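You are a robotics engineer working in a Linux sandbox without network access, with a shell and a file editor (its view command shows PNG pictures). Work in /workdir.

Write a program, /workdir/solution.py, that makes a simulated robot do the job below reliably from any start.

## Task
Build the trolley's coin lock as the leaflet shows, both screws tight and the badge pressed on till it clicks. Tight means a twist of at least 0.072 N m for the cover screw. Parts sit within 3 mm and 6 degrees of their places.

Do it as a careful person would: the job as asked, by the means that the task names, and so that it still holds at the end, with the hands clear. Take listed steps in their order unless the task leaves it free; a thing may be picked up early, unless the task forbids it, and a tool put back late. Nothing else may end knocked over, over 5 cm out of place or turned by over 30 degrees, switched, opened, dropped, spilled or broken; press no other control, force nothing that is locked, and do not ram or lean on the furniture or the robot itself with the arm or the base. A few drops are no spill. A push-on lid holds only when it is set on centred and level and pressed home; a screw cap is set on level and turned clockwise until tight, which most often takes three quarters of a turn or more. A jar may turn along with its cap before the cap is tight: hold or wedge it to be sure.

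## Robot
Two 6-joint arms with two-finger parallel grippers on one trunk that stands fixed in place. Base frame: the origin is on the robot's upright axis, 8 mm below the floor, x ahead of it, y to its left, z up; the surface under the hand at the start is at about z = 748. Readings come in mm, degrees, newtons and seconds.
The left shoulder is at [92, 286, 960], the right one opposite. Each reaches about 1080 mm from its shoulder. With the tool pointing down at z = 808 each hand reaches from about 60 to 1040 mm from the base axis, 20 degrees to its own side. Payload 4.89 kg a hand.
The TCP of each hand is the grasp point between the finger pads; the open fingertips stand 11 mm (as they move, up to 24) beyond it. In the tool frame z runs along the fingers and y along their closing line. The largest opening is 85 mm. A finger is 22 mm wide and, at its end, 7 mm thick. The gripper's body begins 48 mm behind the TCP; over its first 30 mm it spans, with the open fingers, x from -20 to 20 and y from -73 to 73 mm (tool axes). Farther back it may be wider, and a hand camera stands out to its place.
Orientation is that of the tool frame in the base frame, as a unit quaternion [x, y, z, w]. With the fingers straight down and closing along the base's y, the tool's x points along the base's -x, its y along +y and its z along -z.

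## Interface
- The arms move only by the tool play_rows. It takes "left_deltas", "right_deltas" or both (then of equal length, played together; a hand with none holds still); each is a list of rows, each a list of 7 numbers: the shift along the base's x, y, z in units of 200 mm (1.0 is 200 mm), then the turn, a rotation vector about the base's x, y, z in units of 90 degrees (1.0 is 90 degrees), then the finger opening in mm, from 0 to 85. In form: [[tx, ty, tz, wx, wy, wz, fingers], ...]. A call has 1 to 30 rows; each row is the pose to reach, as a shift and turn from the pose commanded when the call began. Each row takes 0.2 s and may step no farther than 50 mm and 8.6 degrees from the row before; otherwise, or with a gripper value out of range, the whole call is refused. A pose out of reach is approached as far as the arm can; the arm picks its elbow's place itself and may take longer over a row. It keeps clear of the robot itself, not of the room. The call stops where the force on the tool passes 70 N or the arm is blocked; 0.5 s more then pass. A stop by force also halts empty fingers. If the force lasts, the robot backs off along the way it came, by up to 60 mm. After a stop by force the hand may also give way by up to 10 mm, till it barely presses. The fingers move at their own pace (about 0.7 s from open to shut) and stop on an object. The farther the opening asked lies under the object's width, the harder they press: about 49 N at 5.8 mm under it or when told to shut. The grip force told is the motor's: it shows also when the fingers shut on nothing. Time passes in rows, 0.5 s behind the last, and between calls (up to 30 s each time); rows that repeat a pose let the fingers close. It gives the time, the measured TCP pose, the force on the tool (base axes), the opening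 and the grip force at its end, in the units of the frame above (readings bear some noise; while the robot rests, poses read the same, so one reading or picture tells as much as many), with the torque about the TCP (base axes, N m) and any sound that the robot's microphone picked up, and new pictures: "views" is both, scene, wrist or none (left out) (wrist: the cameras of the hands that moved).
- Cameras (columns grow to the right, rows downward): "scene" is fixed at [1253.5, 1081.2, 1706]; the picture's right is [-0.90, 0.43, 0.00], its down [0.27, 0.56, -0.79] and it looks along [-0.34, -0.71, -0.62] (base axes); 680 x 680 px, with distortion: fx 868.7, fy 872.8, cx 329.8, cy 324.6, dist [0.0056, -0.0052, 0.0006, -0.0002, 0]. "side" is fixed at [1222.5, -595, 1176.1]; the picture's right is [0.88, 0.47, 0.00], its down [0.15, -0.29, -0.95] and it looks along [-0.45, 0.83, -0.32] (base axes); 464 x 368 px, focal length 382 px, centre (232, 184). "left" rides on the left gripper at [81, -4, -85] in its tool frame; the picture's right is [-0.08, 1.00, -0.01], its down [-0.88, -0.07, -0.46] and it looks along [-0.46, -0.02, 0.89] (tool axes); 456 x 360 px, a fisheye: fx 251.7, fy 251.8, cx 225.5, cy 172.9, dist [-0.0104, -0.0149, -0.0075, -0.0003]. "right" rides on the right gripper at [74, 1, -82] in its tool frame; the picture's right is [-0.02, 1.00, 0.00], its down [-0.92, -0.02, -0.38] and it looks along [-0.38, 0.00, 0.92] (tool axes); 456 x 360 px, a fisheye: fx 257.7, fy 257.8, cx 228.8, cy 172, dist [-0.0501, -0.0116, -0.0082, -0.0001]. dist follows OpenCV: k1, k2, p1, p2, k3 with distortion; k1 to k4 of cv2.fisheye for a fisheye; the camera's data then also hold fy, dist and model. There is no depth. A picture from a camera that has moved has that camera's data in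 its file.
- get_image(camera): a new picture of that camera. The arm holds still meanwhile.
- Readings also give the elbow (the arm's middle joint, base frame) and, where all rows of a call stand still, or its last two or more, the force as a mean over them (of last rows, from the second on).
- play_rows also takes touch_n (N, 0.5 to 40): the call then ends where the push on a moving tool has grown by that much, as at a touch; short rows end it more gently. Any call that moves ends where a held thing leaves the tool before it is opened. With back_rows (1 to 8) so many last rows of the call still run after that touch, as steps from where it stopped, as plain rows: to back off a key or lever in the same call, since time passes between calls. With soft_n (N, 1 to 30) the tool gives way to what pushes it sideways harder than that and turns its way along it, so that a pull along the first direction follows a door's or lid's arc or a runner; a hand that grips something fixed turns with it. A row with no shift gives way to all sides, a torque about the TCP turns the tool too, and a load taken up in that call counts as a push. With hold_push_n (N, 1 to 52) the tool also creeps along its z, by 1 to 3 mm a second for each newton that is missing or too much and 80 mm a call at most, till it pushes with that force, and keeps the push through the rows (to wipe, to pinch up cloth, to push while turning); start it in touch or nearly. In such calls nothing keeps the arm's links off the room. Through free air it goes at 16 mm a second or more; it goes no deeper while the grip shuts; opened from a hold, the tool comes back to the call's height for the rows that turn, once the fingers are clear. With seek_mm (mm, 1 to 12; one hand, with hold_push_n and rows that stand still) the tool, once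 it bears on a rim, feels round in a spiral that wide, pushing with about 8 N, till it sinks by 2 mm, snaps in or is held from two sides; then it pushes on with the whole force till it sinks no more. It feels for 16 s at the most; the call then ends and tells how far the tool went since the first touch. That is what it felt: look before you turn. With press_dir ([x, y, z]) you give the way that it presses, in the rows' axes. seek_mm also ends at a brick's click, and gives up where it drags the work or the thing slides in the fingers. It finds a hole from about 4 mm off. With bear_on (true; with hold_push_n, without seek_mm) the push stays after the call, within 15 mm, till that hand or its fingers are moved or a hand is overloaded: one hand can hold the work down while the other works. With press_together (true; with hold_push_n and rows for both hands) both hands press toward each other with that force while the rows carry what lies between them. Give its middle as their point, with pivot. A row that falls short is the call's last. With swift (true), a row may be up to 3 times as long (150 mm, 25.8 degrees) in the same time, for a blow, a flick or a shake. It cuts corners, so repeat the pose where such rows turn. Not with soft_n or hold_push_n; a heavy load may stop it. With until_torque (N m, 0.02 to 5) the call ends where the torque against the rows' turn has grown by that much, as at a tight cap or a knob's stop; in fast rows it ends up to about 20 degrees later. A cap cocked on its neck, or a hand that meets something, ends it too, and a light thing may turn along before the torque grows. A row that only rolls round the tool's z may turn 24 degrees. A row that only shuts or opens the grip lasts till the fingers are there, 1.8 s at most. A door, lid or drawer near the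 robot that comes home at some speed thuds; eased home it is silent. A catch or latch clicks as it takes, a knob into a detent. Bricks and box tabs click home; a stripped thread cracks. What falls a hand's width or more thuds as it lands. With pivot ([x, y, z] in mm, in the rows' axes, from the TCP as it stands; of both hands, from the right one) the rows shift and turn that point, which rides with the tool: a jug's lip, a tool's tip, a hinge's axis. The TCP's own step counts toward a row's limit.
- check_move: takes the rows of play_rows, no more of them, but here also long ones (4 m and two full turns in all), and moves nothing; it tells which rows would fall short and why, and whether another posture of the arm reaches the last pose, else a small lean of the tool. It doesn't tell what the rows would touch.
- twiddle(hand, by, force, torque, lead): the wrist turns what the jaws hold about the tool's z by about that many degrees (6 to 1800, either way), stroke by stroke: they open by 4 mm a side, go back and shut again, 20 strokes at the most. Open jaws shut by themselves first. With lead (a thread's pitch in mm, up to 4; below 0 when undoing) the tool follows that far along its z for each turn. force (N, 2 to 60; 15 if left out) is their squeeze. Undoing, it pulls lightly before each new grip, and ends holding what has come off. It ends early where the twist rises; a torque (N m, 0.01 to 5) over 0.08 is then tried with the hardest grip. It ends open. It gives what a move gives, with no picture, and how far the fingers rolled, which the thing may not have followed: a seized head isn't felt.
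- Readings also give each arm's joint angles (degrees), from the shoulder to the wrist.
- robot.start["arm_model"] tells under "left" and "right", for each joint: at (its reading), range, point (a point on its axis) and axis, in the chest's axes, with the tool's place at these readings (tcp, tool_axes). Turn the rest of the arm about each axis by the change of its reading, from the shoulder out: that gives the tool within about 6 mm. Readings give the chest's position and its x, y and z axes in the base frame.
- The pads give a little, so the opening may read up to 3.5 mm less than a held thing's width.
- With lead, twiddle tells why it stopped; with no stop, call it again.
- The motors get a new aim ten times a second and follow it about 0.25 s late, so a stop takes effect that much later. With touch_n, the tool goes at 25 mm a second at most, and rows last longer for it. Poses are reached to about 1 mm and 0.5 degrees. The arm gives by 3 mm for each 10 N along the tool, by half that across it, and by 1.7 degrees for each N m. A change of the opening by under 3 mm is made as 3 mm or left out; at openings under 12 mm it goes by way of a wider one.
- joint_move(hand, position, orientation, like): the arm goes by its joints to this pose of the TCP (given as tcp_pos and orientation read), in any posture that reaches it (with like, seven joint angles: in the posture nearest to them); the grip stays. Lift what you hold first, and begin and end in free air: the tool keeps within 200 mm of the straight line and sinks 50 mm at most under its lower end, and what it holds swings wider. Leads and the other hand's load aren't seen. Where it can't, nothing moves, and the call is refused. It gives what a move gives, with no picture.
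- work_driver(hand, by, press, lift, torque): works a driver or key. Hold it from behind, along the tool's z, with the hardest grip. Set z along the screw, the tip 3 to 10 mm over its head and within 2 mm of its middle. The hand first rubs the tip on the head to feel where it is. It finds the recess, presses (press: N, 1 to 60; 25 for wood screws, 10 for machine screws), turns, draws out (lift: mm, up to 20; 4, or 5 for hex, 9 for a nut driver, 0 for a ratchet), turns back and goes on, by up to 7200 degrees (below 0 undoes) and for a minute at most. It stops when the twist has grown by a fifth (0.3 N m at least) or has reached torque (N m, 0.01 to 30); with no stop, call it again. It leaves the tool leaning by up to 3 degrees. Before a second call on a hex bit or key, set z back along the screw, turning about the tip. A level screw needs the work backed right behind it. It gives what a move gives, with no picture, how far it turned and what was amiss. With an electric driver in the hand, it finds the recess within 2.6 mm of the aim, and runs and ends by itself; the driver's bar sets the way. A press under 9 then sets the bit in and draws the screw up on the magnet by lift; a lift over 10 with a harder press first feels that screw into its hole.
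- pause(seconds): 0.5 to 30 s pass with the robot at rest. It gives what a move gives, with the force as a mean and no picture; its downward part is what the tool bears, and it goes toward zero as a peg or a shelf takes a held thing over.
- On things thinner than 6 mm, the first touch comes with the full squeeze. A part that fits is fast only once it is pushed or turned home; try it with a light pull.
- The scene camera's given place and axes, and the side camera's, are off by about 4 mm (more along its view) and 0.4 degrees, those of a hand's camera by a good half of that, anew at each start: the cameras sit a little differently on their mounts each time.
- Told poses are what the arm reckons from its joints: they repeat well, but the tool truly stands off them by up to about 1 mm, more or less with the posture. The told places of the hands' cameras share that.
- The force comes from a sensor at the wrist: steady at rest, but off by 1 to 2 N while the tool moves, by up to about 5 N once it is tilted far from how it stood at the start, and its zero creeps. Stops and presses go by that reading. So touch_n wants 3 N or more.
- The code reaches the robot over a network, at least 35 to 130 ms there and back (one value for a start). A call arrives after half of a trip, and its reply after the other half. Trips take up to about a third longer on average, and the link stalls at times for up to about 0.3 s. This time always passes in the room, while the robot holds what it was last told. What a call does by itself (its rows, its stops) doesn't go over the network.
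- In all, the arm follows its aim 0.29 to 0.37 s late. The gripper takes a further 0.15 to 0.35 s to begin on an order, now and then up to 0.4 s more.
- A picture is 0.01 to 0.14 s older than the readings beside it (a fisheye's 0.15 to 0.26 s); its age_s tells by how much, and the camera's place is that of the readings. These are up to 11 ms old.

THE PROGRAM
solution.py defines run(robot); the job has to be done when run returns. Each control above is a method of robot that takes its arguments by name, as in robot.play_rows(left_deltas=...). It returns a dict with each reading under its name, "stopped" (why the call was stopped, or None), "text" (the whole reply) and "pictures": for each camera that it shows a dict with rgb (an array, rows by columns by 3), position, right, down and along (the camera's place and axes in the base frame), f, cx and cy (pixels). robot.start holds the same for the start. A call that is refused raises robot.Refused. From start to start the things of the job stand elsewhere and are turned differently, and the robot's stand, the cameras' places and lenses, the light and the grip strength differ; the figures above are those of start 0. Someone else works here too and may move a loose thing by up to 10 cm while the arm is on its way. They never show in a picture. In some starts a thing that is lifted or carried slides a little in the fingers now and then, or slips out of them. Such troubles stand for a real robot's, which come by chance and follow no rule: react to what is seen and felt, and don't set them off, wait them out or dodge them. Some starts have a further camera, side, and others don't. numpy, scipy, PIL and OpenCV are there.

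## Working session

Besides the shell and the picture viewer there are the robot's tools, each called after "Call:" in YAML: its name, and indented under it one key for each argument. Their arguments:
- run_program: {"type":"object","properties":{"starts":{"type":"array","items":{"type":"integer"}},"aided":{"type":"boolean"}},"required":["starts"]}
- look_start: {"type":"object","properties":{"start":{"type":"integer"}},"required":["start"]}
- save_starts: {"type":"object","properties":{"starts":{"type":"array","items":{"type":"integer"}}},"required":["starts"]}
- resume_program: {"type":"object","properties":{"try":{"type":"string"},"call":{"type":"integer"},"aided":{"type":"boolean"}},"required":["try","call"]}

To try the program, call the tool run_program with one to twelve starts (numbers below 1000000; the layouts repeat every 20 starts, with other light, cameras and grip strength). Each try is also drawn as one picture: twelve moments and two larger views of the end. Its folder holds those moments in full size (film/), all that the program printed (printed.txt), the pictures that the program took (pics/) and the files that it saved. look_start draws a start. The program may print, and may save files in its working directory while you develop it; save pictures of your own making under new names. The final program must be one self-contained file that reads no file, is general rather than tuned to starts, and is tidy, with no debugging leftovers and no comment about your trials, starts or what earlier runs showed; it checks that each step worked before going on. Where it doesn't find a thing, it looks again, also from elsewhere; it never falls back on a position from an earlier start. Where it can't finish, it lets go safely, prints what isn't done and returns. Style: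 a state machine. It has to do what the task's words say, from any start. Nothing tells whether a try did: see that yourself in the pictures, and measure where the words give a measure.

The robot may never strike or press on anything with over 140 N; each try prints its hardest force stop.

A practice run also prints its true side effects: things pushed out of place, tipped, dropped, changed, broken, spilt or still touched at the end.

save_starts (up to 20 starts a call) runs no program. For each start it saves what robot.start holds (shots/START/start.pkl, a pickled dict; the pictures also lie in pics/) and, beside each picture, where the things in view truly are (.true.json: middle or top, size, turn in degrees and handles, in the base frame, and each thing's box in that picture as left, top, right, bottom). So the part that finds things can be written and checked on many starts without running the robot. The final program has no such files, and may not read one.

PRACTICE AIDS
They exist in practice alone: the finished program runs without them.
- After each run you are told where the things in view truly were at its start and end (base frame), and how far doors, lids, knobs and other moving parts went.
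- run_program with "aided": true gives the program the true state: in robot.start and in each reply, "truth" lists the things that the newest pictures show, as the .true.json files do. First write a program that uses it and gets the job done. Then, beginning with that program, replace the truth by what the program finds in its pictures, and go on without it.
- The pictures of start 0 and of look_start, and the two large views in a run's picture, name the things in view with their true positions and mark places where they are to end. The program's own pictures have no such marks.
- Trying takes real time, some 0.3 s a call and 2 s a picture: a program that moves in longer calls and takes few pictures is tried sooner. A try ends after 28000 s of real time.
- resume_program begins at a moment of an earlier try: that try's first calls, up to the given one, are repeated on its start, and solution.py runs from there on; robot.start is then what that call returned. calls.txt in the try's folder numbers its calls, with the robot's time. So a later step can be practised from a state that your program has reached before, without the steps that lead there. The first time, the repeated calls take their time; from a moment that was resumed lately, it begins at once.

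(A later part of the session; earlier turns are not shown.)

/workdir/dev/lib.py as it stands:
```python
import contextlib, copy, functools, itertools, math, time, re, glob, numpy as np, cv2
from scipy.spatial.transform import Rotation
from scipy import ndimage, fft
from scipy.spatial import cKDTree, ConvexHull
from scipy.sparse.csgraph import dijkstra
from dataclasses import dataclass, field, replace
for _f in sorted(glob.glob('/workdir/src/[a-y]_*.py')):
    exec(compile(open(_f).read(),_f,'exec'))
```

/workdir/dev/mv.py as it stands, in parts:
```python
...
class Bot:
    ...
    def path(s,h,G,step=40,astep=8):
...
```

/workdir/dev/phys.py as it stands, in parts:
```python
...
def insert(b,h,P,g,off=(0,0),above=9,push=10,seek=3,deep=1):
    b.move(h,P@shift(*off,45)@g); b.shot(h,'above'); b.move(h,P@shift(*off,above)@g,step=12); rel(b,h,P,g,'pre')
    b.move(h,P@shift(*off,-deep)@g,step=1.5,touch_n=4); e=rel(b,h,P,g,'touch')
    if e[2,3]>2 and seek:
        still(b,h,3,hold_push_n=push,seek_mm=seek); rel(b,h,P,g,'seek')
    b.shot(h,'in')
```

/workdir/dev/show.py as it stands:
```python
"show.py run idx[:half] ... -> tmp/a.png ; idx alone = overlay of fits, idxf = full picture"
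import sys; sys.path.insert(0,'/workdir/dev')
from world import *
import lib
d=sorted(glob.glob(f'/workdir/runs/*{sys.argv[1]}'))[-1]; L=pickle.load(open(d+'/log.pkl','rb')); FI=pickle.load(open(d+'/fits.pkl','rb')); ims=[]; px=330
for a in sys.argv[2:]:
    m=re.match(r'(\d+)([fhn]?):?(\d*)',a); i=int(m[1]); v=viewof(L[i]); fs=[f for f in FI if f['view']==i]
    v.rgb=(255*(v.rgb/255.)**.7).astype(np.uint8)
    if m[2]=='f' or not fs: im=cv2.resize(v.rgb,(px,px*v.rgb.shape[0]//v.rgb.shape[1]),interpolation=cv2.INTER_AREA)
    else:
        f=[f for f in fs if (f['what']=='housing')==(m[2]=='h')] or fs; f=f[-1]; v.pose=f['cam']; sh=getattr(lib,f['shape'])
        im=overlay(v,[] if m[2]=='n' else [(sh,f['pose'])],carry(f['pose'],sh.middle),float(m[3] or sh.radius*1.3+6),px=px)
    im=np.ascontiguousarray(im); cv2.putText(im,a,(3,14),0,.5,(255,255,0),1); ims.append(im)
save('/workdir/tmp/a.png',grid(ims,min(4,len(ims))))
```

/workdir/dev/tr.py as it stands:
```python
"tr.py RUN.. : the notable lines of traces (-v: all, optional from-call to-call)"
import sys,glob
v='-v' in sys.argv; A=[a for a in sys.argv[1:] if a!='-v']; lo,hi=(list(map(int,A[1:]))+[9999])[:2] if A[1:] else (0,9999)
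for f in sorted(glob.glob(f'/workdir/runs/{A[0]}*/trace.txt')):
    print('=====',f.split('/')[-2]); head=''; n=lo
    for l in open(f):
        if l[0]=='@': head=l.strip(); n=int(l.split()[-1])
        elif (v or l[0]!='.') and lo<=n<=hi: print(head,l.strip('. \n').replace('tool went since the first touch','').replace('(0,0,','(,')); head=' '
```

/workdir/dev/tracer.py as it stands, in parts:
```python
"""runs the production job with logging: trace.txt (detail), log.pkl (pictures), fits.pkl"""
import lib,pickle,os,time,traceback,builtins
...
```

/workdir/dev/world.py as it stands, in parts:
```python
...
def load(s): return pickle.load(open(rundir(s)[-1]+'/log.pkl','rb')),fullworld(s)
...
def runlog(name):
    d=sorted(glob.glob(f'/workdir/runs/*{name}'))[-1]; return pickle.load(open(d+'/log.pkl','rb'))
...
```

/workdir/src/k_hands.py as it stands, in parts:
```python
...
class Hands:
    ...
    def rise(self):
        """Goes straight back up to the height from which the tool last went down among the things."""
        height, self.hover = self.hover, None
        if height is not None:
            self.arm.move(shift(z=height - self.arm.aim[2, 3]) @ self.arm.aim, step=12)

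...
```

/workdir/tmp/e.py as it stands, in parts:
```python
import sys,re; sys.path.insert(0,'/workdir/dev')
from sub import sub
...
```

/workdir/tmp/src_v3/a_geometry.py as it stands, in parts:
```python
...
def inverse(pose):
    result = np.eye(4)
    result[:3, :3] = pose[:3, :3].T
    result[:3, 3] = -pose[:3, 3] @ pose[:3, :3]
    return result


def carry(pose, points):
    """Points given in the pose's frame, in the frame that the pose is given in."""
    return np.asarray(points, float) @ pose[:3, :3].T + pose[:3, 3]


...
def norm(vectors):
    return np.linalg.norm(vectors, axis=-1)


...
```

View /workdir/tmp/a.png

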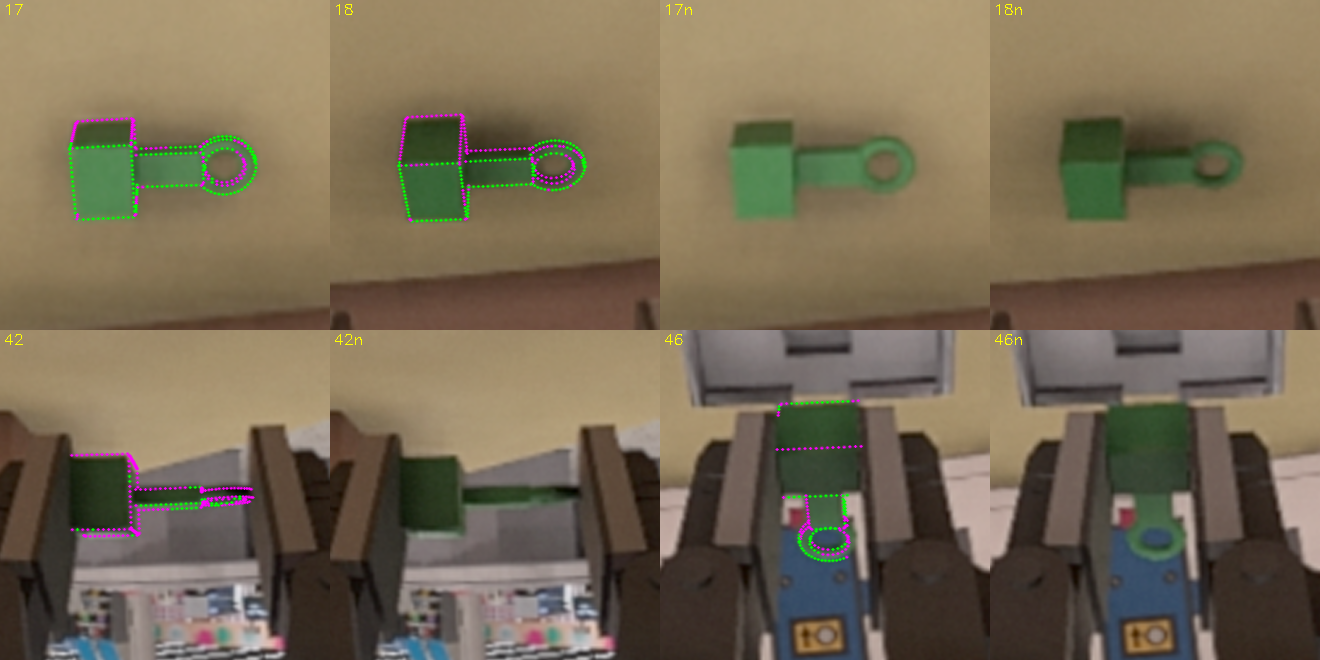

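```bash
cd /workdir; python dev/show.py 036_start112 36 36n 37 37n 40 40n 41 41n; cat dev/world.py
```

```text
from ba import *
def things(s):
    th=truth(s); z=min(t['foot_top_z'][0] for t in th if t['name']=='pawl'); o=(s+20)%40; t2=truth(o); z2=min(t['foot_top_z'][0] for t in t2 if t['name']=='pawl')
    out=[]
    for t in th+[{**t,'centre':[*t['centre'][:2],t['centre'][2]+z-z2]} for t in t2]:
        if not any(t['name']==u['name'] and np.hypot(*(np.array(t['centre'])-u['centre'])[:2])<25 for u in out): out.append(t)
    return out,z
SH={'chain anchor':ANCHOR,'locking slide':SLIDE,'pawl':PAWL,'guide plate':PLATE,'coin drawer':DRAWER,'lock cover':COVER,'coin badge':BADGE,'pawl buffer':BUFFER,'cover screw':SCREW}
def world(s):
    th,z=things(s); W=dict(z=z,parts=[],cartons=[])
    sc=sorted([t for t in th if t['name'] in('cover screw','pawl buffer')],key=lambda t:t['centre'][1]); d=np.array(sc[-1]['centre'])-sc[0]['centre']; yaw=np.degrees(np.arctan2(d[1],d[0]))-90
    W['strip']=level(*sc[0]['centre'][:2],z,yaw); W['housing']=W['strip']@shift(-110,-110,60)
    for t in th:
        n=t['name']; c=t['centre']
        if n in SH:
            sh=SH[n]; W['parts'].append((n,sh,level(*c[:2],z+(3 if sh in(SCREW,BUFFER) else 0),t['yaw']-90)@shift(-sh.middle[0],-sh.middle[1])))
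        if n=='electric cross screwdriver': W['driver']=level(*c[:2],z,yaw)
        if n=='leaflet':
            w=max(t['size'][:2]); W['leaflet']=(level(*c[:2],z,wrap(t['yaw']-90,180))@shift(0.22*w),w); W['lt']=t
        if n=='stock carton': W['cartons'].append((level(*c[:2],z,t['yaw']),t['size']))
    return W
def crates_of(W):
    z=W['z']; C={'table':[crate(shift(z=z),(250,-1200,-100),(1500,1200,0))]}
    L,w=W['leaflet']; C['leaflet']=[crate(L@turn(y=-30),(-8,-w/2,0),(2,w/2,.73*w)),crate(L,(-.45*w,-w/2,0),(4,w/2,4))]
    D=W['driver']; C['block']=[crate(D,(-35,-53,0),(35,137,70)),crate(D,(-17,68,0),(17,102,196))]; C['driver']=[crate(D,(-22,-22,70),(22,22,226))]
    H=W['housing']; C['rig']=[crate(H,(-62.4,-33.4,-60),(62.4,33.4,0)),crate(H,(-20,-114,-60),(20,114,-11)),crate(H,(-42,-114,-60),(42,114,-54))]
    C['strip']=[crate(W['strip'],(-15,-20,0),(15,63,17)),crate(W['strip'],(-15,63,0),(15,155,8))]
    C['cartons']=[crate(T,(-a/2,-b/2,0),(a/2,b/2,h)) for T,(a,b,h) in W['cartons']]
    for i,(n,sh,T) in enumerate(W['parts']): C[i]=[crate(T,sh.low,sh.high)]
    return C
def flat(C,without=()): return [c for k,v in C.items() if k not in without for c in v]
def links(s):
    st=start(s); return {h:Linkage(st['arm_model'][h],np.array(st['chest position'])) for h in('left','right')}
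def rundir(s): return sorted(glob.glob(f'/workdir/runs/01[2-4]_start{40+s%20}'))
def fullworld(s):
    global things
    d=rundir(s)
    if not d: return world(s%20)
    th=[t for L in pickle.load(open(d[-1]+'/world.pkl','rb'))['truth'].values() for t in L]; z=min(t['foot_top_z'][0] for t in th if t['name']=='pawl')
    old=things; things=lambda s:(th,z); W=world(0); things=old; return W
class FakeArm:
    def __init__(s,h,k): s.hand,s.linkage=h,k; s.mount=shift(80,0,-85)
    def balls(s,o): return gripper_balls(o,s.mount[:3,3])
def prism_crates(sh,T,above=-1e9): return [crate(T,[*o.min(0),lo],[*o.max(0),hi]) for o,lo,hi,add in sh.prisms if add and hi>above]
def dataset():
    for d in sorted(glob.glob('/workdir/runs/01[2-4]_start*/world.pkl'),key=lambda d:d.split('start')[1]):
        s=int(d.split('start')[1].split('/')[0]); yield s
def load(s): return pickle.load(open(rundir(s)[-1]+'/log.pkl','rb')),fullworld(s)
def toolof(l,h=None):
    r=l['read']; h=h or l['cam']; T=shift(*r[h+'_tcp_pos']); T[:3,:3]=Rotation.from_quat(r[h+'_orientation']).as_matrix(); return T
def viewof(l,corr=np.eye(4),blind=True):
    if l['cam'] not in('left','right'): return View(l['pic'])
    T=toolof(l); w=min(85,max(0,l['read'][l['cam']+'_grip_width'])); v=View(l['pic'],corr,[crate(T,*e) for e in gripper_crates(w)] if blind else []); v.tool=T; v.width=w; v.key=l['cam']; return v
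def calviews(s):
    "all views of a dataset start, calibrated"
    import os
    L,W=load(s); f=f'/workdir/tmp/corr{s}.pkl'
    if not os.path.exists(f):
        C={}
        for h,k in(('left',3),('right',10)):
            c,su=camera_shift([viewof(l) for l in L[k:k+3]]); C[h]=(c@camera_turn(HOUSING,shift(1,1,-3)@W['housing'],[viewof(l,c) for l in L[k:k+7]]),su)
        pickle.dump(C,open(f,'wb'))
    C=pickle.load(open(f,'rb')); V=[]
    for l in L:
        v=viewof(l,C[l['cam']][0] if l['cam'] in C else np.eye(4)); v.tag=l['tag']; v.key=l['cam']; v.truth=l['read'].get('truth'); V.append(v)
    return V,W,C
def runlog(name):
    d=sorted(glob.glob(f'/workdir/runs/*{name}'))[-1]; return pickle.load(open(d+'/log.pkl','rb'))
def surveyviews(name):
    "calibrated survey views of a traced run"
    L=runlog(name); V={}; C={}
    for h,k in(('left',2),('right',9)):
        C[h]=camera_shift([viewof(l) for l in L[k:k+3]])[0]; V[h]=[viewof(l,C[h]) for l in L[k:k+7]]
    H=find_housing(V['left']+V['right'])
    for h in V:
        C[h]=C[h]@camera_turn(HOUSING,H,V[h])
        for v in V[h]: v.pose=v.told@C[h]
    return V['left']+V['right'],H,C,L
def jobstate(name,n=None):
    import lib
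    d=sorted(glob.glob(f'/workdir/runs/*{name}'))[-1]; fs=sorted(glob.glob(d+'/state*.pkl'),key=lambda f:int(re.findall(r'state(\d+)',f)[0]))
    f=[f for f in fs if n is None or int(re.findall(r'state(\d+)',f)[0])<=n][-1]
    class U(pickle.Unpickler):
        def persistent_load(s,k): return None if k=='robot' else {} if k=='readings' else getattr(lib,k)
    return U(open(f,'rb')).load()[0]
def episodes(names):
    "per grasp: dict(kind shape name, views: first, second, reference, later load views) from traced runs"
    import lib
    for name in names:
        d=sorted(glob.glob(f'/workdir/runs/*{name}'))[-1]; L=runlog(name); FI=pickle.load(open(d+'/fits.pkl','rb')); j=jobstate(name); C={a.hand:a.correction for a in j.hands.arms}
        for f in FI:
            i=f['view']
            if f['what']=='load' and L[i-1]['tag'].split()[0] in('approach','fetch_driver'):
                vs=[viewof(l,C[l['cam']]) for l in L[i-3:i+1]]
                for v,l in zip(vs,L[i-3:i+1]): v.truth=l['read'].get('truth')
                yield dict(run=name,idx=i,shape=f['shape'],views=vs,in_hand=inverse(vs[-1].tool)@f['pose'],bench=j.bench)
```

View /workdir/tmp/a.png

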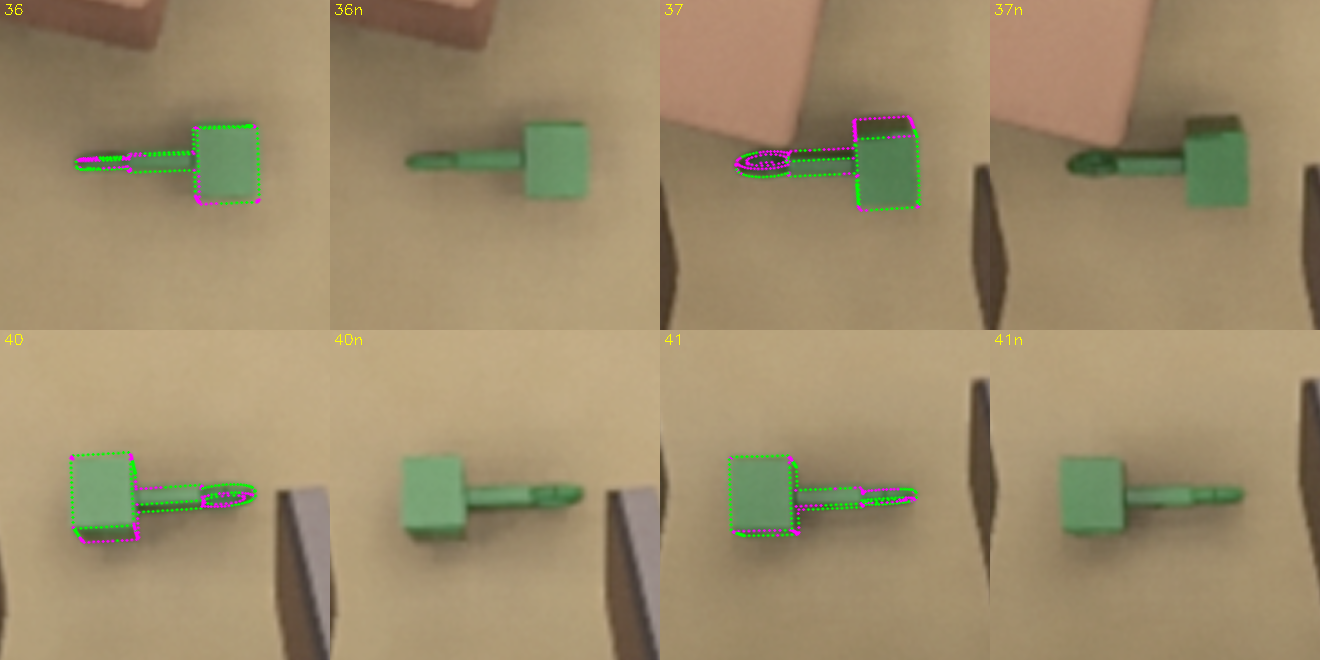

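```bash
cd /workdir && python dev/tr.py 036_start113 | cut -c1-200 | head -90
```

```text
===== 036_start113
@approach anchor 38 #18 confirm chain anchor 0.00 GONE (-24.3,0,0)(,-180.0)
@seek_part anchor 45 rummage [19, 20, 21] 0.63@[ 946 -174  746]/2 0.53@[ 946 -173  746]/179 0.44@[ 946 -173  746]/89 true(-0.8,-0.2,0)y-0t0
@seat anchor 60 DROPPED at (127.0,-177.0,47.0) -> [ 148. -179.  -54.] t13
@seek_part anchor 62 rummage [24, 25, 26] 0.63@[ 921 -169  746]/7 0.57@[ 921 -169  746]/173 0.41@[ 920 -168  747]/89 true(-0.2,-0.2,-0.7)y2t13
@set_down anchor 83 #31 load 0.59 CH (-0.1,0,0.1)(-0.4,-8.4,-0.3) true(1.6,0,-0.4)y-0t13
@seat anchor 101 #35 load 0.61 CH (-0.1,0,-0.2)(0.5,-11.5,-0.5) true(-0.1,-0.1,1.1)y-0t13
@seat slide 122 #40 housing 0.79 (1.7,0.2,0.1)
@seat buffer 143 DROPPED at (24.0,102.0,54.0) -> [101. 128. -39.] t90
@seek_part buffer 145 rummage [45, 46, 47] 0.68@[884 139 759]/88 0.28@[885 203 768]/6 0.24@[829 195 765]/90 true(0.4,-0.4,0.7)y-1t90
@approach buffer 156 take left cost 125 [ 884  140  780 -107    0    0] (0, 0, 8) w 16.6/16 F 22.7 closer 0
@set_down buffer 167 #52 load 0.77 CH (0,0.1,0.8)(12.8,0.6,0) true(0.3,-0.2,1.0)y-12t90
@approach buffer 176 take left cost 87 [670 271 764  17   0   0] (0, 0, 8) w 15.8/16 F 24.0 closer 0
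@approach buffer 194 take left cost 63 [ 589  267  765 -162   15  -46] (0, 0, 13.5) w 7.9/8 F 35.6 closer 0
@seat buffer 245 DROPPED at (80.0,149.0,55.0) -> [ 56. 194. -56.] t90
@seek_part buffer 247 rummage [69, 70, 71] 0.56@[840 208 742]/90 0.33@[845 207 747]/1 0.31@[823 137 743]/88 true(-0.5,-0.5,0.6)y1t90
  rummage [72, 73, 74] 0.57@[841 208 743]/90 0.34@[845 207 747]/2 0.27@[913 225 747]/90 true(-0.6,-1.0,0.2)y7t90
@approach buffer 269 #79 confirm pawl buffer 0.54  (0.2,0.3,-0.8)(-1.8,-1.3,1.0)
  #80 confirm pawl buffer 0.53  (-0.1,0,0.4)(-1.5,1.2,-0.9)
  take left cost 123 [841 206 766 -95  24  -2] (0, 0, 8) w 15.8/16 F 25.0 closer 0
@approach buffer 286 take left cost 67 [821 252 764 -93  48  -2] (0, 0, 13.5) w 7.9/8 F 36.5 closer 0
@seat pawl 338 DROPPED at (-14.0,19.0,69.0) -> [-25.  12.   5.] t0
@seek_part pawl 340 rummage [94, 95, 96] 0.70@[754  27 804]/0 0.31@[754  28 805]/94 0.29@[754  28 805]/87 true(0.4,0.3,0.4)y0t0
@approach pawl 346 take left cost 36 [755  35 826 -88   0   0] (-12, 7.5, 8) w 54.4/36 F 0.1 closer 0
  TROUBLE the pawl wasn't gripped
@approach pawl 360 take left cost 26 [759  35 826 -96   0   0] (-12, 7.5, 8) w 51.1/36 F 0.1 closer 0
  TROUBLE the pawl wasn't gripped
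@approach pawl 370 take left cost 26 [760  35 826 -97   0   0] (-12, 7.5, 8) w 51.1/36 F 0.1 closer 0
  TROUBLE the pawl wasn't gripped
@approach pawl 380 take left cost 26 [760  35 826 -97   0   0] (-12, 7.5, 8) w 51.1/36 F 0.1 closer 0
  TROUBLE the pawl wasn't gripped
@approach pawl 390 > stopped in row 3 (left hand): the held thing left the tool
  take left cost 26 [760  35 826 -97   0   0] (-12, 7.5, 8) w 38.5/36 F 21.4 closer 0
  TROUBLE what the left hand held slipped out
@approach pawl 402 > stopped in row 4 (left hand): the held thing left the tool
  take left cost 36 [759  37 826 -98   0   0] (-12, 7.5, 8) w 38.2/36 F 17.7 closer 0
  TROUBLE what the left hand held slipped out
@seek_part pawl 412 > stopped in row 3 (left hand): the force on the tool passed its limit at 86 N (the readings are from after the stop)
  > stopped in row 3 (left hand): the held thing left the tool
  TROUBLE what the left hand held slipped out
@seek_part pawl 414 > stopped in row 4 (left hand): the force on the tool passed its limit at 83 N (the readings are from after the stop)
  miss 416 (10.9,9.1,6.6)(-0.7,1.3,-1.2) (32.3,18.7,-9.7)
  TROUBLE the left arm was stopped (stopped in row 4 (left hand): the force on the tool passed its limit at 83 N (the re
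@seek_part pawl 416 > stopped in row 3 (left hand): the force on the tool passed its limit at 94 N (the readings are from after the stop)
  > stopped in row 5 (left hand): the force on the tool passed its limit at 82 N (the readings are from after the stop)
  TROUBLE the left arm was stopped (stopped in row 3 (left hand): the force on the tool passed its limit at 94 N (the re
@seek_part pawl 418 > stopped in row 3 (left hand): the force on the tool passed its limit at 100 N (the readings are from after the stop)
  miss 420 (10.7,9.1,7.0)(-0.6,1.3,-1.3) (40.3,18.8,-20.6)
  TROUBLE the left arm was stopped (stopped in row 3 (left hand): the force on the tool passed its limit at 100 N (the r
@finish pawl 420 > stopped in row 3 (left hand): the force on the tool passed its limit at 104 N (the readings are from after the stop)
  END calls 422 pics 111 t 915 real 944
```

```bash
cd /workdir && python dev/tr.py 036_start114 | cut -c1-190 | head -70; python dev/tr.py 036_start115 | cut -c1-190 | head -90
```

```text
===== 036_start114
@set_down anchor 49 DROPPED at (116.0,-268.0,11.0) -> [ 101. -272.  -51.] t90
@seek_part anchor 51 rummage [19, 20, 21] 0.62@[ 897 -122  750]/90 0.60@[ 898 -122  750]/90 0.41@[904 -98 750]/90 true(0.9,0.6,1.1)y-87t90
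@approach anchor 61 take right cost 115 [ 901 -109  767 -109    0    0] (0, 0, 7.5) w 15.1/15 F 38.5 closer 0
@set_down anchor 72 #26 load 0.48 CH (0,0.1,0)(-0.1,0.3,-3.8) true(0.1,0.3,0.3)y-31t90
@approach anchor 80 take right cost 102 [ 866 -131  766  -66   44   20] (-12, 0, 8.4) w 36.5/36 F 39.1 closer 0
@approach slide 119 > stopped in row 8 (left hand): the held thing left the tool
  take left cost 2 [883  68 773 151   0   0] (-7, 0, 11.5) w 1.9/10 F 0.1 closer 0
  TROUBLE what the left hand held slipped out
@seek_part slide 132 rummage [39, 40, 41] 0.78@[875  72 750]/1 0.49@[867  77 750]/1 0.48@[882  67 750]/1 true(0.3,0,0.1)y-0t0
@seat buffer 174 SLID 176 (12.5,-17.2,0.6) tilt 90 90
  DROPPED at (-22.0,25.0,71.0) -> [  4.  -4. -56.] t90
@seek_part buffer 176 rummage [51, 52, 53] 0.35@[869  12 751]/0 0.28@[698 231 749]/96 0.26@[811 157 751]/0 true(-104.6,117.6,-3.6)y32t90
  rummage [54, 55, 56] 0.41@[802 -17 751]/81 0.33@[698 234 748]/90 0.33@[696 227 754]/92 true(-38.1,147.3,-4.4)y79t90
  rummage [57, 58, 59] 0.36@[786 -18 755]/7 0.34@[876 282 747]/90 0.34@[878 270 747]/90 true(-22.3,148.2,-8.0)y8t90
  rummage [60, 61, 62] 0.38@[889  13 747]/90 0.28@[812 164 751]/0 0.27@[824 298 747]/90 true(-124.7,116.9,0.4)y60t90
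  rummage [63, 64, 65] 0.33@[860 338 750]/87 0.31@[858 352 749]/91 0.31@[696 226 754]/11 true(-27.0,54.1,4.0)y89t0
@approach buffer 210 #68 confirm pawl buffer 0.25 GONE (0.1,2.7,-1.0)(3.6,0.5,0.2)
  search buffer MISSING
@seek_part buffer 213 rummage [69, 70, 71] 0.22@[781  16 746]/90 0.15@[814 124 746]/90 0.14@[887   9 746]/90 true(-17.2,113.6,1.0)y32t90
  rummage [72, 73, 74] 0.29@[804 -19 752]/88 0.24@[ 821 -191  746]/90 0.16@[ 783 -101  750]/0 true(-40.2,148.9,-5.4)y77t90
  rummage [75, 76, 77] 0.36@[812 -86 746]/90 0.24@[801  16 746]/90 0.16@[814 -88 750]/0 true(-48.0,215.5,0.9)y-50t90
  rummage [78, 79, 80] 0.37@[878 271 746]/90 0.36@[786 -18 754]/8 0.32@[876 282 746]/90 true(-44.9,121.0,7.9)y90t0
  rummage [81, 82, 83] 0.43@[782 -14 756]/22 0.40@[826 259 746]/90 0.37@[717  91 810]/21 true(-18.1,144.3,-8.6)y21t90
@approach buffer 244 #84 confirm pawl buffer 0.12 GONE (0.8,-2.1,-1.0)(3.1,-0.1,-0.8)
  search buffer MISSING
@seek_part buffer 246 rummage [85, 86, 87] 0.38@[738 102 753]/20 0.34@[787  56 756]/3 0.32@[875  -1 750]/0 true(26.0,27.9,-6.2)y44t90
  rummage [88, 89, 90] 0.31@[884 -10 746]/90 0.29@[ 821 -192  746]/90 0.27@[ 833 -191  746]/90 true(-120.2,140.1,0.9)y58t90
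  rummage [91, 92, 93] 0.29@[783  61 756]/12 0.24@[831 251 746]/90 0.24@[829 265 746]/90 true(-18.9,68.6,-9.3)y20t90
  rummage [94, 95, 96] 0.27@[ 817 -192  746]/90 0.26@[ 832 -191  746]/90 0.22@[813 108 746]/90 true(-53.3,322.2,0.9)y34t90
  rummage [97, 98, 99] 0.40@[816 139 746]/90 0.33@[805 -19 752]/101 0.31@[811 109 750]/0 true(-51.7,-9.0,0.8)y-73t90
  rummage [100, 101, 102] 0.29@[824  34 746]/90 0.27@[794  87 750]/0 0.26@[830 257 746]/90 true(-59.5,96.0,0.9)y-41t90
  rummage [103, 104, 105] 0.27@[ 704 -396  750]/0 0.17@[ 660 -362  750]/1 0.17@[ 816 -193  746]/90 true(60.1,526.0,-3.1)y-4t90
  rummage [106, 107, 108] 0.19@[ 841 -158  746]/90 0.16@[ 822 -192  746]/90 0.12@[ 835 -192  746]/90 true(-76.7,287.8,0.9)y-55t90
  rummage [109, 110, 111] 0.34@[858 371 746]/90 0.33@[650 381 775]/11 0.28@[655 387 769]/86 true(-24.7,21.0,7.9)y90t0
  rummage [112, 113, 114] 0.38@[864 309 759]/88 0.37@[856 226 746]/90 0.34@[793 394 753]/93 true(-31.0,83.3,-5.4)y-88t0
  rummage [115, 116, 117] 0.45@[617 546 746]/90 0.38@[619 536 746]/90 0.35@[548 636 746]/90 true(215.7,-154.1,7.8)y90t0
@plan buffer 314 TROUBLE there is no way to take the pawl buffer
@seek_part buffer 314 rummage [118, 119, 120] 0.32@[534 610 746]/90 0.27@[538 608 750]/1 0.27@[536 601 750]/1 true(299.0,-217.8,7.5)y-66t0
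  rummage [121, 122, 123] 0.47@[558 675 746]/90 0.35@[547 634 746]/90 0.32@[545 624 746]/90 true(274.6,-283.2,7.8)y-68t0
  rummage [124, 125, 126] 0.29@[774 417 746]/90 0.26@[831 420 746]/90 0.23@[843 418 750]/0 true(59.2,-25.1,7.8)y12t0
  rummage [127, 128, 129] 0.34@[793 384 753]/87 0.32@[779 370 746]/90 0.31@[625 435 746]/90 true(39.7,8.1,0.8)y-81t0
@plan buffer 342 TROUBLE there is no way to take the pawl buffer
@seek_part buffer 342 rummage [132, 133, 134] 0.27@[535 589 750]/1 0.26@[441 738 746]/90 0.26@[539 604 750]/1 true(297.5,-196.7,3.5)y-5t0
  rummage [135, 136, 137] 0.39@[557 670 746]/90 0.38@[549 640 746]/90 0.33@[612 535 747]/90 true(275.7,-277.6,7.6)y-66t0
  rummage [138, 139, 140] 0.30@[789 413 751]/1 0.28@[829 421 747]/90 0.28@[823 420 747]/90 true(43.6,-20.9,3.5)y50t0
  rummage [141, 142, 143] 0.39@[620 475 747]/90 0.36@[623 460 750]/1 0.35@[773 370 752]/88 true(213.4,-83.0,7.5)y89t0
  rummage [144, 145, 146] 0.38@[873 251 761]/67 0.36@[857 354 750]/89 0.36@[859 343 750]/90 true(-40.2,141.0,-6.8)y-86t0
  rummage [147, 148, 149] 0.29@[811 -24 743]/80 0.27@[811 -26 746]/90 0.25@[807 266 747]/90 true(-47.5,154.2,3.5)y76t90
  rummage [150, 151, 152] 0.34@[876 281 747]/90 0.33@[787 -18 754]/6 0.31@[882  20 746]/90 true(-43.2,110.6,7.5)y89t0
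  rummage [153, 154, 155] 0.34@[790  63 747]/90 0.28@[825  45 751]/0 0.26@[802  71 751]/0 true(-26.1,66.8,0.5)y-71t90
  rummage [156, 157, 158] 0.34@[805 -20 754]/91 0.29@[752  10 746]/90 0.28@[802 -36 746]/90 true(-41.3,149.8,-6.9)y71t90
  rummage [159, 160, 161] 0.28@[811 -78 746]/90 0.28@[812 101 751]/0 0.27@[829 101 747]/90 true(-46.8,208.4,0.6)y-54t90
  rummage [162, 163, 164] 0.39@[ 699 -401  747]/90 0.31@[ 704 -397  751]/0 0.18@[ 667 -369  751]/0 true(64.6,531.3,0.5)y-87t90
  rummage [165, 166, 167] 0.17@[ 841 -160  746]/90 0.15@[ 822 -192  746]/90 0.13@[ 837 -191  746]/90 true(-77.3,290.0,0.6)y-56t90
  TROUBLE the pawl buffer wasn't found
@seek_part buffer 415 rummage [168, 169, 170] 0.45@[475 743 747]/90 0.40@[468 732 747]/90 0.33@[442 738 747]/90 true(358.3,-350.8,7.5)y1t0
  rummage [171, 172, 173] 0.33@[795 387 747]/90 0.29@[795 392 747]/90 0.24@[793 389 751]/1 true(38.2,5.3,7.5)y-82t0
  rummage [174, 175, 176] 0.30@[774 415 746]/90 0.24@[785 418 747]/90 0.23@[738 411 751]/1 true(58.7,-23.0,7.5)y5t0
  rummage [177, 178, 179] 0.34@[778 370 752]/95 0.31@[651 381 776]/6 0.28@[779 369 746]/90 true(55.2,22.0,2.1)y6t0
  rummage [180, 181, 182] 0.45@[793 384 752]/87 0.36@[793 398 751]/85 0.34@[868 280 759]/91 true(39.9,8.4,2.4)y-82t0
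@plan buffer 450 TROUBLE there is no way to take the pawl buffer
@seek_part buffer 450 rummage [185, 186, 187] 0.19@[473 752 746]/90 0.17@[390 741 750]/1 0.16@[387 740 746]/90 true(359.9,-360.0,7.6)y-1t0
  rummage [188, 189, 190] 0.36@[549 624 747]/90 0.34@[546 645 747]/90 0.22@[560 636 751]/0 true(284.4,-231.5,7.5)y-67t0
  rummage [191, 192, 193] 0.33@[779 412 746]/90 0.28@[781 415 747]/90 0.24@[794 402 750]/1 true(54.0,-19.7,7.7)y24t0
  rummage [194, 195, 196] 0.34@[775 370 753]/86 0.29@[855 386 746]/90 0.29@[862 341 746]/90 true(58.3,21.9,1.2)y8t0
  rummage [197, 198, 199] 0.39@[859 231 746]/90 0.38@[857 354 750]/91 0.37@[793 385 751]/90 true(-95.4,-100.6,0.5)y35t90
  rummage [200, 201, 202] 0.34@[853 230 747]/90 0.33@[716 -19 750]/90 0.31@[715  -6 751]/89 true(-88.9,-100.2,0.4)y37t90
  rummage [203, 204, 205] 0.36@[877 272 746]/90 0.35@[876 282 746]/90 0.34@[786 -18 755]/8 true(-44.2,120.0,7.5)y-89t0
  rummage [206, 207, 208] 0.36@[881  14 747]/90 0.26@[824 299 746]/90 0.24@[824 295 746]/90 true(-117.1,116.3,0.5)y53t90
===== 036_start115
@survey anchor 2 search cover[685 134]-22/0 drawer[ 872 -172]-23/0 badge[ 718 -255]-133/0 plate[ 699 -360]-10/0 anchor MISSING slide[ 846 -369]158/0 pawl[ 781 -262]-6/0 pawl[ 935 -288]-50/0
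@seek_part anchor 38 rummage [17, 18, 19] 0.01@[788 -24 804]/88 0.01@[768  17 769]/89 0.00@[772 -26 805]/88 true(18.6,143.4,-50.0)y-5t0
  rummage [20, 21, 22] 0.01@[783   8 769]/92 0.01@[ 729 -123  804]/88 0.00@[ 763 -159  773]/92 true(24.3,110.8,-14.6)y-86t0
  rummage [23, 24, 25] 0.01@[764 -87 815]/91 0.01@[ 774 -114  804]/81 0.01@[ 785 -113  804]/81 true(42.8,205.9,-60.6)y9t0
  rummage [26, 27, 28]
  rummage [29, 30, 31] 0.01@[ 766 -127  804]/96 0.01@[ 760 -126  803]/81 0.00@[ 807 -104  816]/99 true(40.9,246.3,-49.8)y6t0
  rummage [32, 33, 34] 0.52@[808 118 754]/2 0.46@[808 118 755]/178 0.39@[808 118 754]/90 true(-0.9,1.0,-0.2)y1t0
@approach anchor 77 #35 confirm chain anchor 0.00 GONE (-21.7,0.5,-0.2)(1.6,4.9,-179.9)
  search anchor[827 189]90/0
@approach anchor 79 #36 confirm chain anchor 0.51  (-0.4,0.3,0)
  #37 confirm chain anchor 0.42  (,0)
  #37 confirm chain anchor 0.47  (,0)
  take left cost 64 [830 189 775   0   0  18] (-12, 0, 8.4) w 36.0/36 F 61.0 closer 0
@set_down anchor 89 > heard: thud
  DROPPED at (26.0,271.0,255.0) -> [ 67. 322. -53.] t180
@seek_part anchor 91 rummage [38, 39, 40] 0.47@[878 233 754]/1 0.39@[878 233 754]/179 0.33@[879 232 754]/89 true(-0.3,1.2,-0.3)y1t180
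  rummage [41, 42, 43] 0.43@[879 232 754]/1 0.36@[879 232 754]/179 0.28@[879 232 755]/89 true(-0.5,1.5,-0.5)y-0t180
  rummage [44, 45, 46] 0.40@[879 232 754]/1 0.34@[879 232 754]/178 0.33@[878 234 755]/88 true(-0.6,1.6,-0.2)y0t180
  rummage [47, 48, 49] 0.46@[879 233 754]/0 0.38@[879 233 754]/179 0.31@[879 232 755]/90 true(-0.6,1.2,-0.4)y0t180
@approach anchor 119 #52 confirm chain anchor 0.46  (0.9,-0.6,0)
  #53 confirm chain anchor 0.45  (-0.1,0.5,0)
  #53 confirm chain anchor 0.46  (0,-0.1,0)
@seat slide 150 DROPPED at (50.0,-135.0,42.0) -> [ 112. -180.  -55.] t90
@seek_part slide 152 rummage [59, 60, 61] 0.78@[ 854 -270  752]/91 0.47@[ 854 -270  754]/0 0.36@[ 790 -116  800]/19 true(0.2,0.9,0.3)y2t90
@approach slide 162 take right cost 85 [ 855 -268  770   50    0    0] (0, 0, 9) w 36.0/36 F 60.5 closer 0
@approach slide 180 take right cost 73 [ 832 -318  771   96  -48   -5] (0, 0, 9) w 36.0/36 F 60.3 closer 0
@seat buffer 231 DROPPED at (-23.0,23.0,74.0) -> [-82.  46. -55.] t90
@seek_part buffer 233 rummage [79, 80, 81] 0.49@[692 -20 750]/90 0.39@[ 830 -101  754]/0 0.39@[ 769 -185  747]/89 true(-0.4,1.9,0.7)y-2t90
  rummage [82, 83, 84] 0.41@[ 858 -141  750]/90 0.40@[ 858 -141  750]/90 0.40@[693 -19 750]/90 true(-166.1,122.9,0.6)y-2t90
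  rummage [85, 86, 87] 0.46@[692 -20 750]/90 0.44@[700 -15 754]/1 0.44@[706 -44 815]/87 true(-0.3,2.1,0.6)y-4t90
  rummage [88, 89, 90] 0.33@[870  31 750]/90 0.32@[869  25 750]/90 0.26@[ 902 -199  750]/90 true(33.0,78.4,7.6)y90t0
@approach buffer 261 #93 confirm pawl buffer 0.42  (0.2,-2.3,-0.5)(-4.6,-1.4,-1.3)
  drag right 8 0 [693 -19 779 115   0   0] (32.4,76.1)
@look_again buffer 273 #95 confirm pawl buffer 0.14 GONE (0,-2.8,-3.1)(-1.7,-0.3,0.3)
  search buffer[869  60]82/90
@approach buffer 275 drag left -4 0 [ 867   58  780 -100   20   -3] (-78.5,32.5)
@look_again buffer 287 #98 confirm pawl buffer 0.01 GONE (0,4.8,0.3)
  search buffer MISSING
@seek_part buffer 289 rummage [99, 100, 101] 0.51@[699  -5 751]/90 0.41@[884  69 751]/91 0.39@[700   1 751]/90 true(-0.2,-0.5,-0.1)y2t90
  rummage [102, 103, 104] 0.45@[892 158 753]/89 0.37@[883  91 752]/89 0.36@[792   1 799]/87 true(11.4,-49.4,4.6)y88t0
  rummage [105, 106, 107] 0.34@[922 104 754]/91 0.34@[883 100 752]/90 0.32@[884 107 751]/90 true(-19.2,5.4,3.5)y89t0
@approach buffer 307 #108 confirm pawl buffer 0.36 GONE (-0.3,-0.8,-0.4)(-3.0,2.0,0.7)
  search buffer[699   2]164/90
@approach buffer 312 #109 confirm pawl buffer 0.39 GONE (0,-0.1,3.1)(-2.2,-0.2,-0.3)
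  search buffer[700  -5]-23/90
@approach buffer 314 #110 confirm pawl buffer 0.48  (-0.2,-1.0,0.6)(-3.2,1.1,0.3)
  drag right -10 0 [699  -5 779  97   0   0] (17.8,53.0)
@look_again buffer 324 #112 confirm pawl buffer 0.10 GONE (0.1,1.1,-0.1)(5.5,-0.6,0)
  search buffer MISSING
@seek_part buffer 326 rummage [113, 114, 115] 0.43@[754 -38 761]/6 0.41@[807  39 751]/90 0.40@[702   6 751]/90 true(-51.3,46.0,-10.2)y-69t90
  rummage [116, 117, 118] 0.53@[700  14 755]/1 0.44@[702   8 751]/90 0.42@[886 125 754]/88 true(3.2,-5.8,-4.1)y69t90
  rummage [119, 120, 121] 0.49@[703   7 751]/90 0.35@[736  29 752]/89 0.32@[700  11 755]/2 true(0.4,1.0,0.2)y-1t90
@approach buffer 345 #122 confirm pawl buffer 0.48  (4.9,-0.5,0.4)(-6.5,-16.3,-0.2)
  #123 confirm pawl buffer 0.42  (1.0,4.9,0)(7.1,9.9,-0.6)
  #123 confirm pawl buffer 0.33 GONE (2.0,1.1,-0.1)(8.1,0.5,-0.8)
@seek_part buffer 351 rummage [124, 125, 126] 0.56@[704   8 751]/90 0.50@[ 741 -115  806]/100 0.46@[ 741 -113  811]/98 true(-0.8,0,-0.1)y0t90
  rummage [127, 128, 129] 0.72@[703   8 751]/90 0.39@[710  11 755]/1 0.39@[ 781 -197  755]/93 true(-0.1,-0.1,-0.2)y-1t90
@approach buffer 363 #130 confirm pawl buffer 0.43  (0.1,0.1,0.7)(-3.2,-0.7,-0.1)
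  drag right -22 0 [703   9 779  57   0   0] (17.7,52.0)
@look_again buffer 373 #132 confirm pawl buffer 0.13 GONE (0.1,0.2,4.0)
  search buffer[706  20]-19/90
@approach buffer 375 #133 confirm pawl buffer 0.44  (-0.1,-0.2,-2.0)(-1.7,1.0,-0.1)
  drag right -27 0 [708  19 779 138   0   0] (58.2,61.0)
@look_again buffer 385 #135 confirm pawl buffer 0.20 GONE (0,-5.3,-2.1)(-6.7,0.1,0)
  search buffer[763  46]-10/90
@approach buffer 387 #136 confirm pawl buffer 0.42  (-0.1,-1.0,0.1)(-1.2,0.6,0)
  miss 390 (-7.3,-0.2,-2.8)(0.1,-1.3,-0.5) (-8.7,15.6,5.5)
  miss 391 (-7.4,-0.1,-2.7) (-13.3,31.4,8.0)
  miss 392 (-7.2,-6.3,11.7) (6.3,60.7,-19.1)
  #137 confirm pawl buffer 0.00 GONE (,0)
@seek_part buffer 393 > stopped in row 2 (right hand): the force on the tool passed its limit at 75 N (the readings are from after the stop)
  TROUBLE the right arm was stopped (stopped in row 2 (right hand): the force on the tool passed its limit at 75 N (the
@seek_part buffer 395 miss 396 (-3.0,-0.6,0.4) (-0.2,-0.7,0)
  rummage [138, 139, 140] 0.48@[716  25 751]/89 0.44@[763  -1 799]/91 0.37@[794 -11 795]/91 true(-0.7,-0.2,0.2)y1t90
  rummage [141, 142, 143] 0.52@[716  25 751]/90 0.49@[717  30 751]/90 0.44@[713  30 755]/1 true(-0.6,0.3,-0.1)y-2t90
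  rummage [144, 145, 146] 0.51@[715  24 751]/90 0.38@[ 711 -104  818]/13 0.38@[712  18 752]/90 true(0.2,1.1,0)y2t90
@approach buffer 423 #150 confirm pawl buffer 0.53  (-0.1,-0.8,0.7)(-1.4,0.9,1.6)
  #151 confirm pawl buffer 0.51  (-0.2,0,0.2)(1.9,1.1,1.1)
  take right cost 116 [711  27 773 151   0   0] (0, 0, 13.5) w 7.9/8 F 77.9 closer 0
@approach buffer 444 take right cost 63 [ 818 -215  773 -121   41  -25] (0, 0, 13.5) w 7.9/8 F 77.7 closer 0
@seat plate 553 DROPPED at (-19.0,-25.0,75.0) -> [-74. -48. -55.] t0
@seek_part plate 555 rummage [181, 182, 183] 0.91@[ 686 -113  751]/0 0.63@[ 686 -114  752]/156 0.59@[ 687 -113  755]/8 true(0.7,0.2,0.7)y-0t0
@approach plate 565 drag right 16 0 [ 680 -117  781   40   -6    8] (-0.1,-29.0)
@seat drawer 628 DROPPED at (37.0,1.0,67.0) -> [  79. -128.  -53.] t180
@seek_part drawer 630 rummage [200, 201, 202] 0.71@[ 829 -211  753]/1 0.70@[ 829 -212  754]/179 0.57@[ 838 -216  754]/0 true(-0.3,-0.8,0.7)y0t180
@approach drawer 643 #206 confirm coin drawer 0.53  (22.9,0.3,-0.1)(0.6,-3.0,179.8)
@approach drawer 652 #209 confirm coin drawer 0.54  (23.4,0.2,-0.1)(0.6,-3.0,179.5)
@approach drawer 655 #210 confirm coin drawer 0.54  (23.2,0.2,-0.1)(-0.6,3.0,-179.9)
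@approach drawer 658 #211 confirm coin drawer 0.53  (23.4,0.3,-0.1)(-0.6,3.0,-179.6)
```

```bash
cd /workdir
cat > tmp/slips.py <<'E'
import sys; sys.path.insert(0,'/workdir/dev')
from world import *
for f in sorted(glob.glob('/workdir/runs/0[23]*/trace.txt')):
    run=f.split('/')[-2]
    if int(run[:3])<27 or run[:3]=='036': continue
    lines=open(f).read().split('\n'); head=''; L=None
    for i,l in enumerate(lines):
        if l[:1]=='@': head=l
        if 'TROUBLE' in l and 'slipped' in l:
            nxt=next((x for x in lines[i:] if x[:1]=='@'),'0 0 0'); n=int(nxt.split()[-1]); L=L or runlog(run); FI=pickle.load(open(f.replace('trace.txt','fits.pkl'),'rb')); H=[x for x in FI if x['what']=='housing'][0]['pose']
            k=head.split()[1]; before=[x for x in L if x['call']<=n][-1]; after=[x for x in L if x['call']>n][:3]
            B=[t for x in L if x['call']<=n for t in x['read'].get('truth',[]) if t['name'].endswith(k)]
            A=[t for x in after for t in x['read'].get('truth',[]) if t['name'].endswith(k) and not any(norm(np.subtract(t['centre'],b['centre']))<.3 for b in B)]
            print(run,head,*( [carry(inverse(H),A[-1]['centre']).round(),A[-1].get('tilt')] if A else []))
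E
python tmp/slips.py; ls runs | grep -c '^0\(27\|29\|35\)'
```

```text
027_start66 @seat pawl 163 [-19. -15.   9.] 71
028_start75 @seat buffer 137 [ 14.  29. -56.] 90
029_start70 @seat plate 191 [ 54. 150. -55.] 0
029_start70 @approach plate 198 [ 54. 149. -55.] 0
029_start70 @approach screw 276
029_start72 @seat slide 90 [ 114. -243.  -52.] 0
029_start81 @seat pawl 208 [   6. -133.  -55.] 0
029_start84 @approach pawl 124
029_start84 @seat drawer 210 [  14. -201.  -52.] 0
035_start102 @seat anchor 49 [  13. -259.  -54.] 13
035_start103 @seat buffer 130 [111. 194. -48.] 90
035_start105 @seat slide 70 [-36. -57. -53.] 0
035_start106 @seat badge 345
035_start109 @seat drawer 194 [  77. -103.  -52.] 0
28
```

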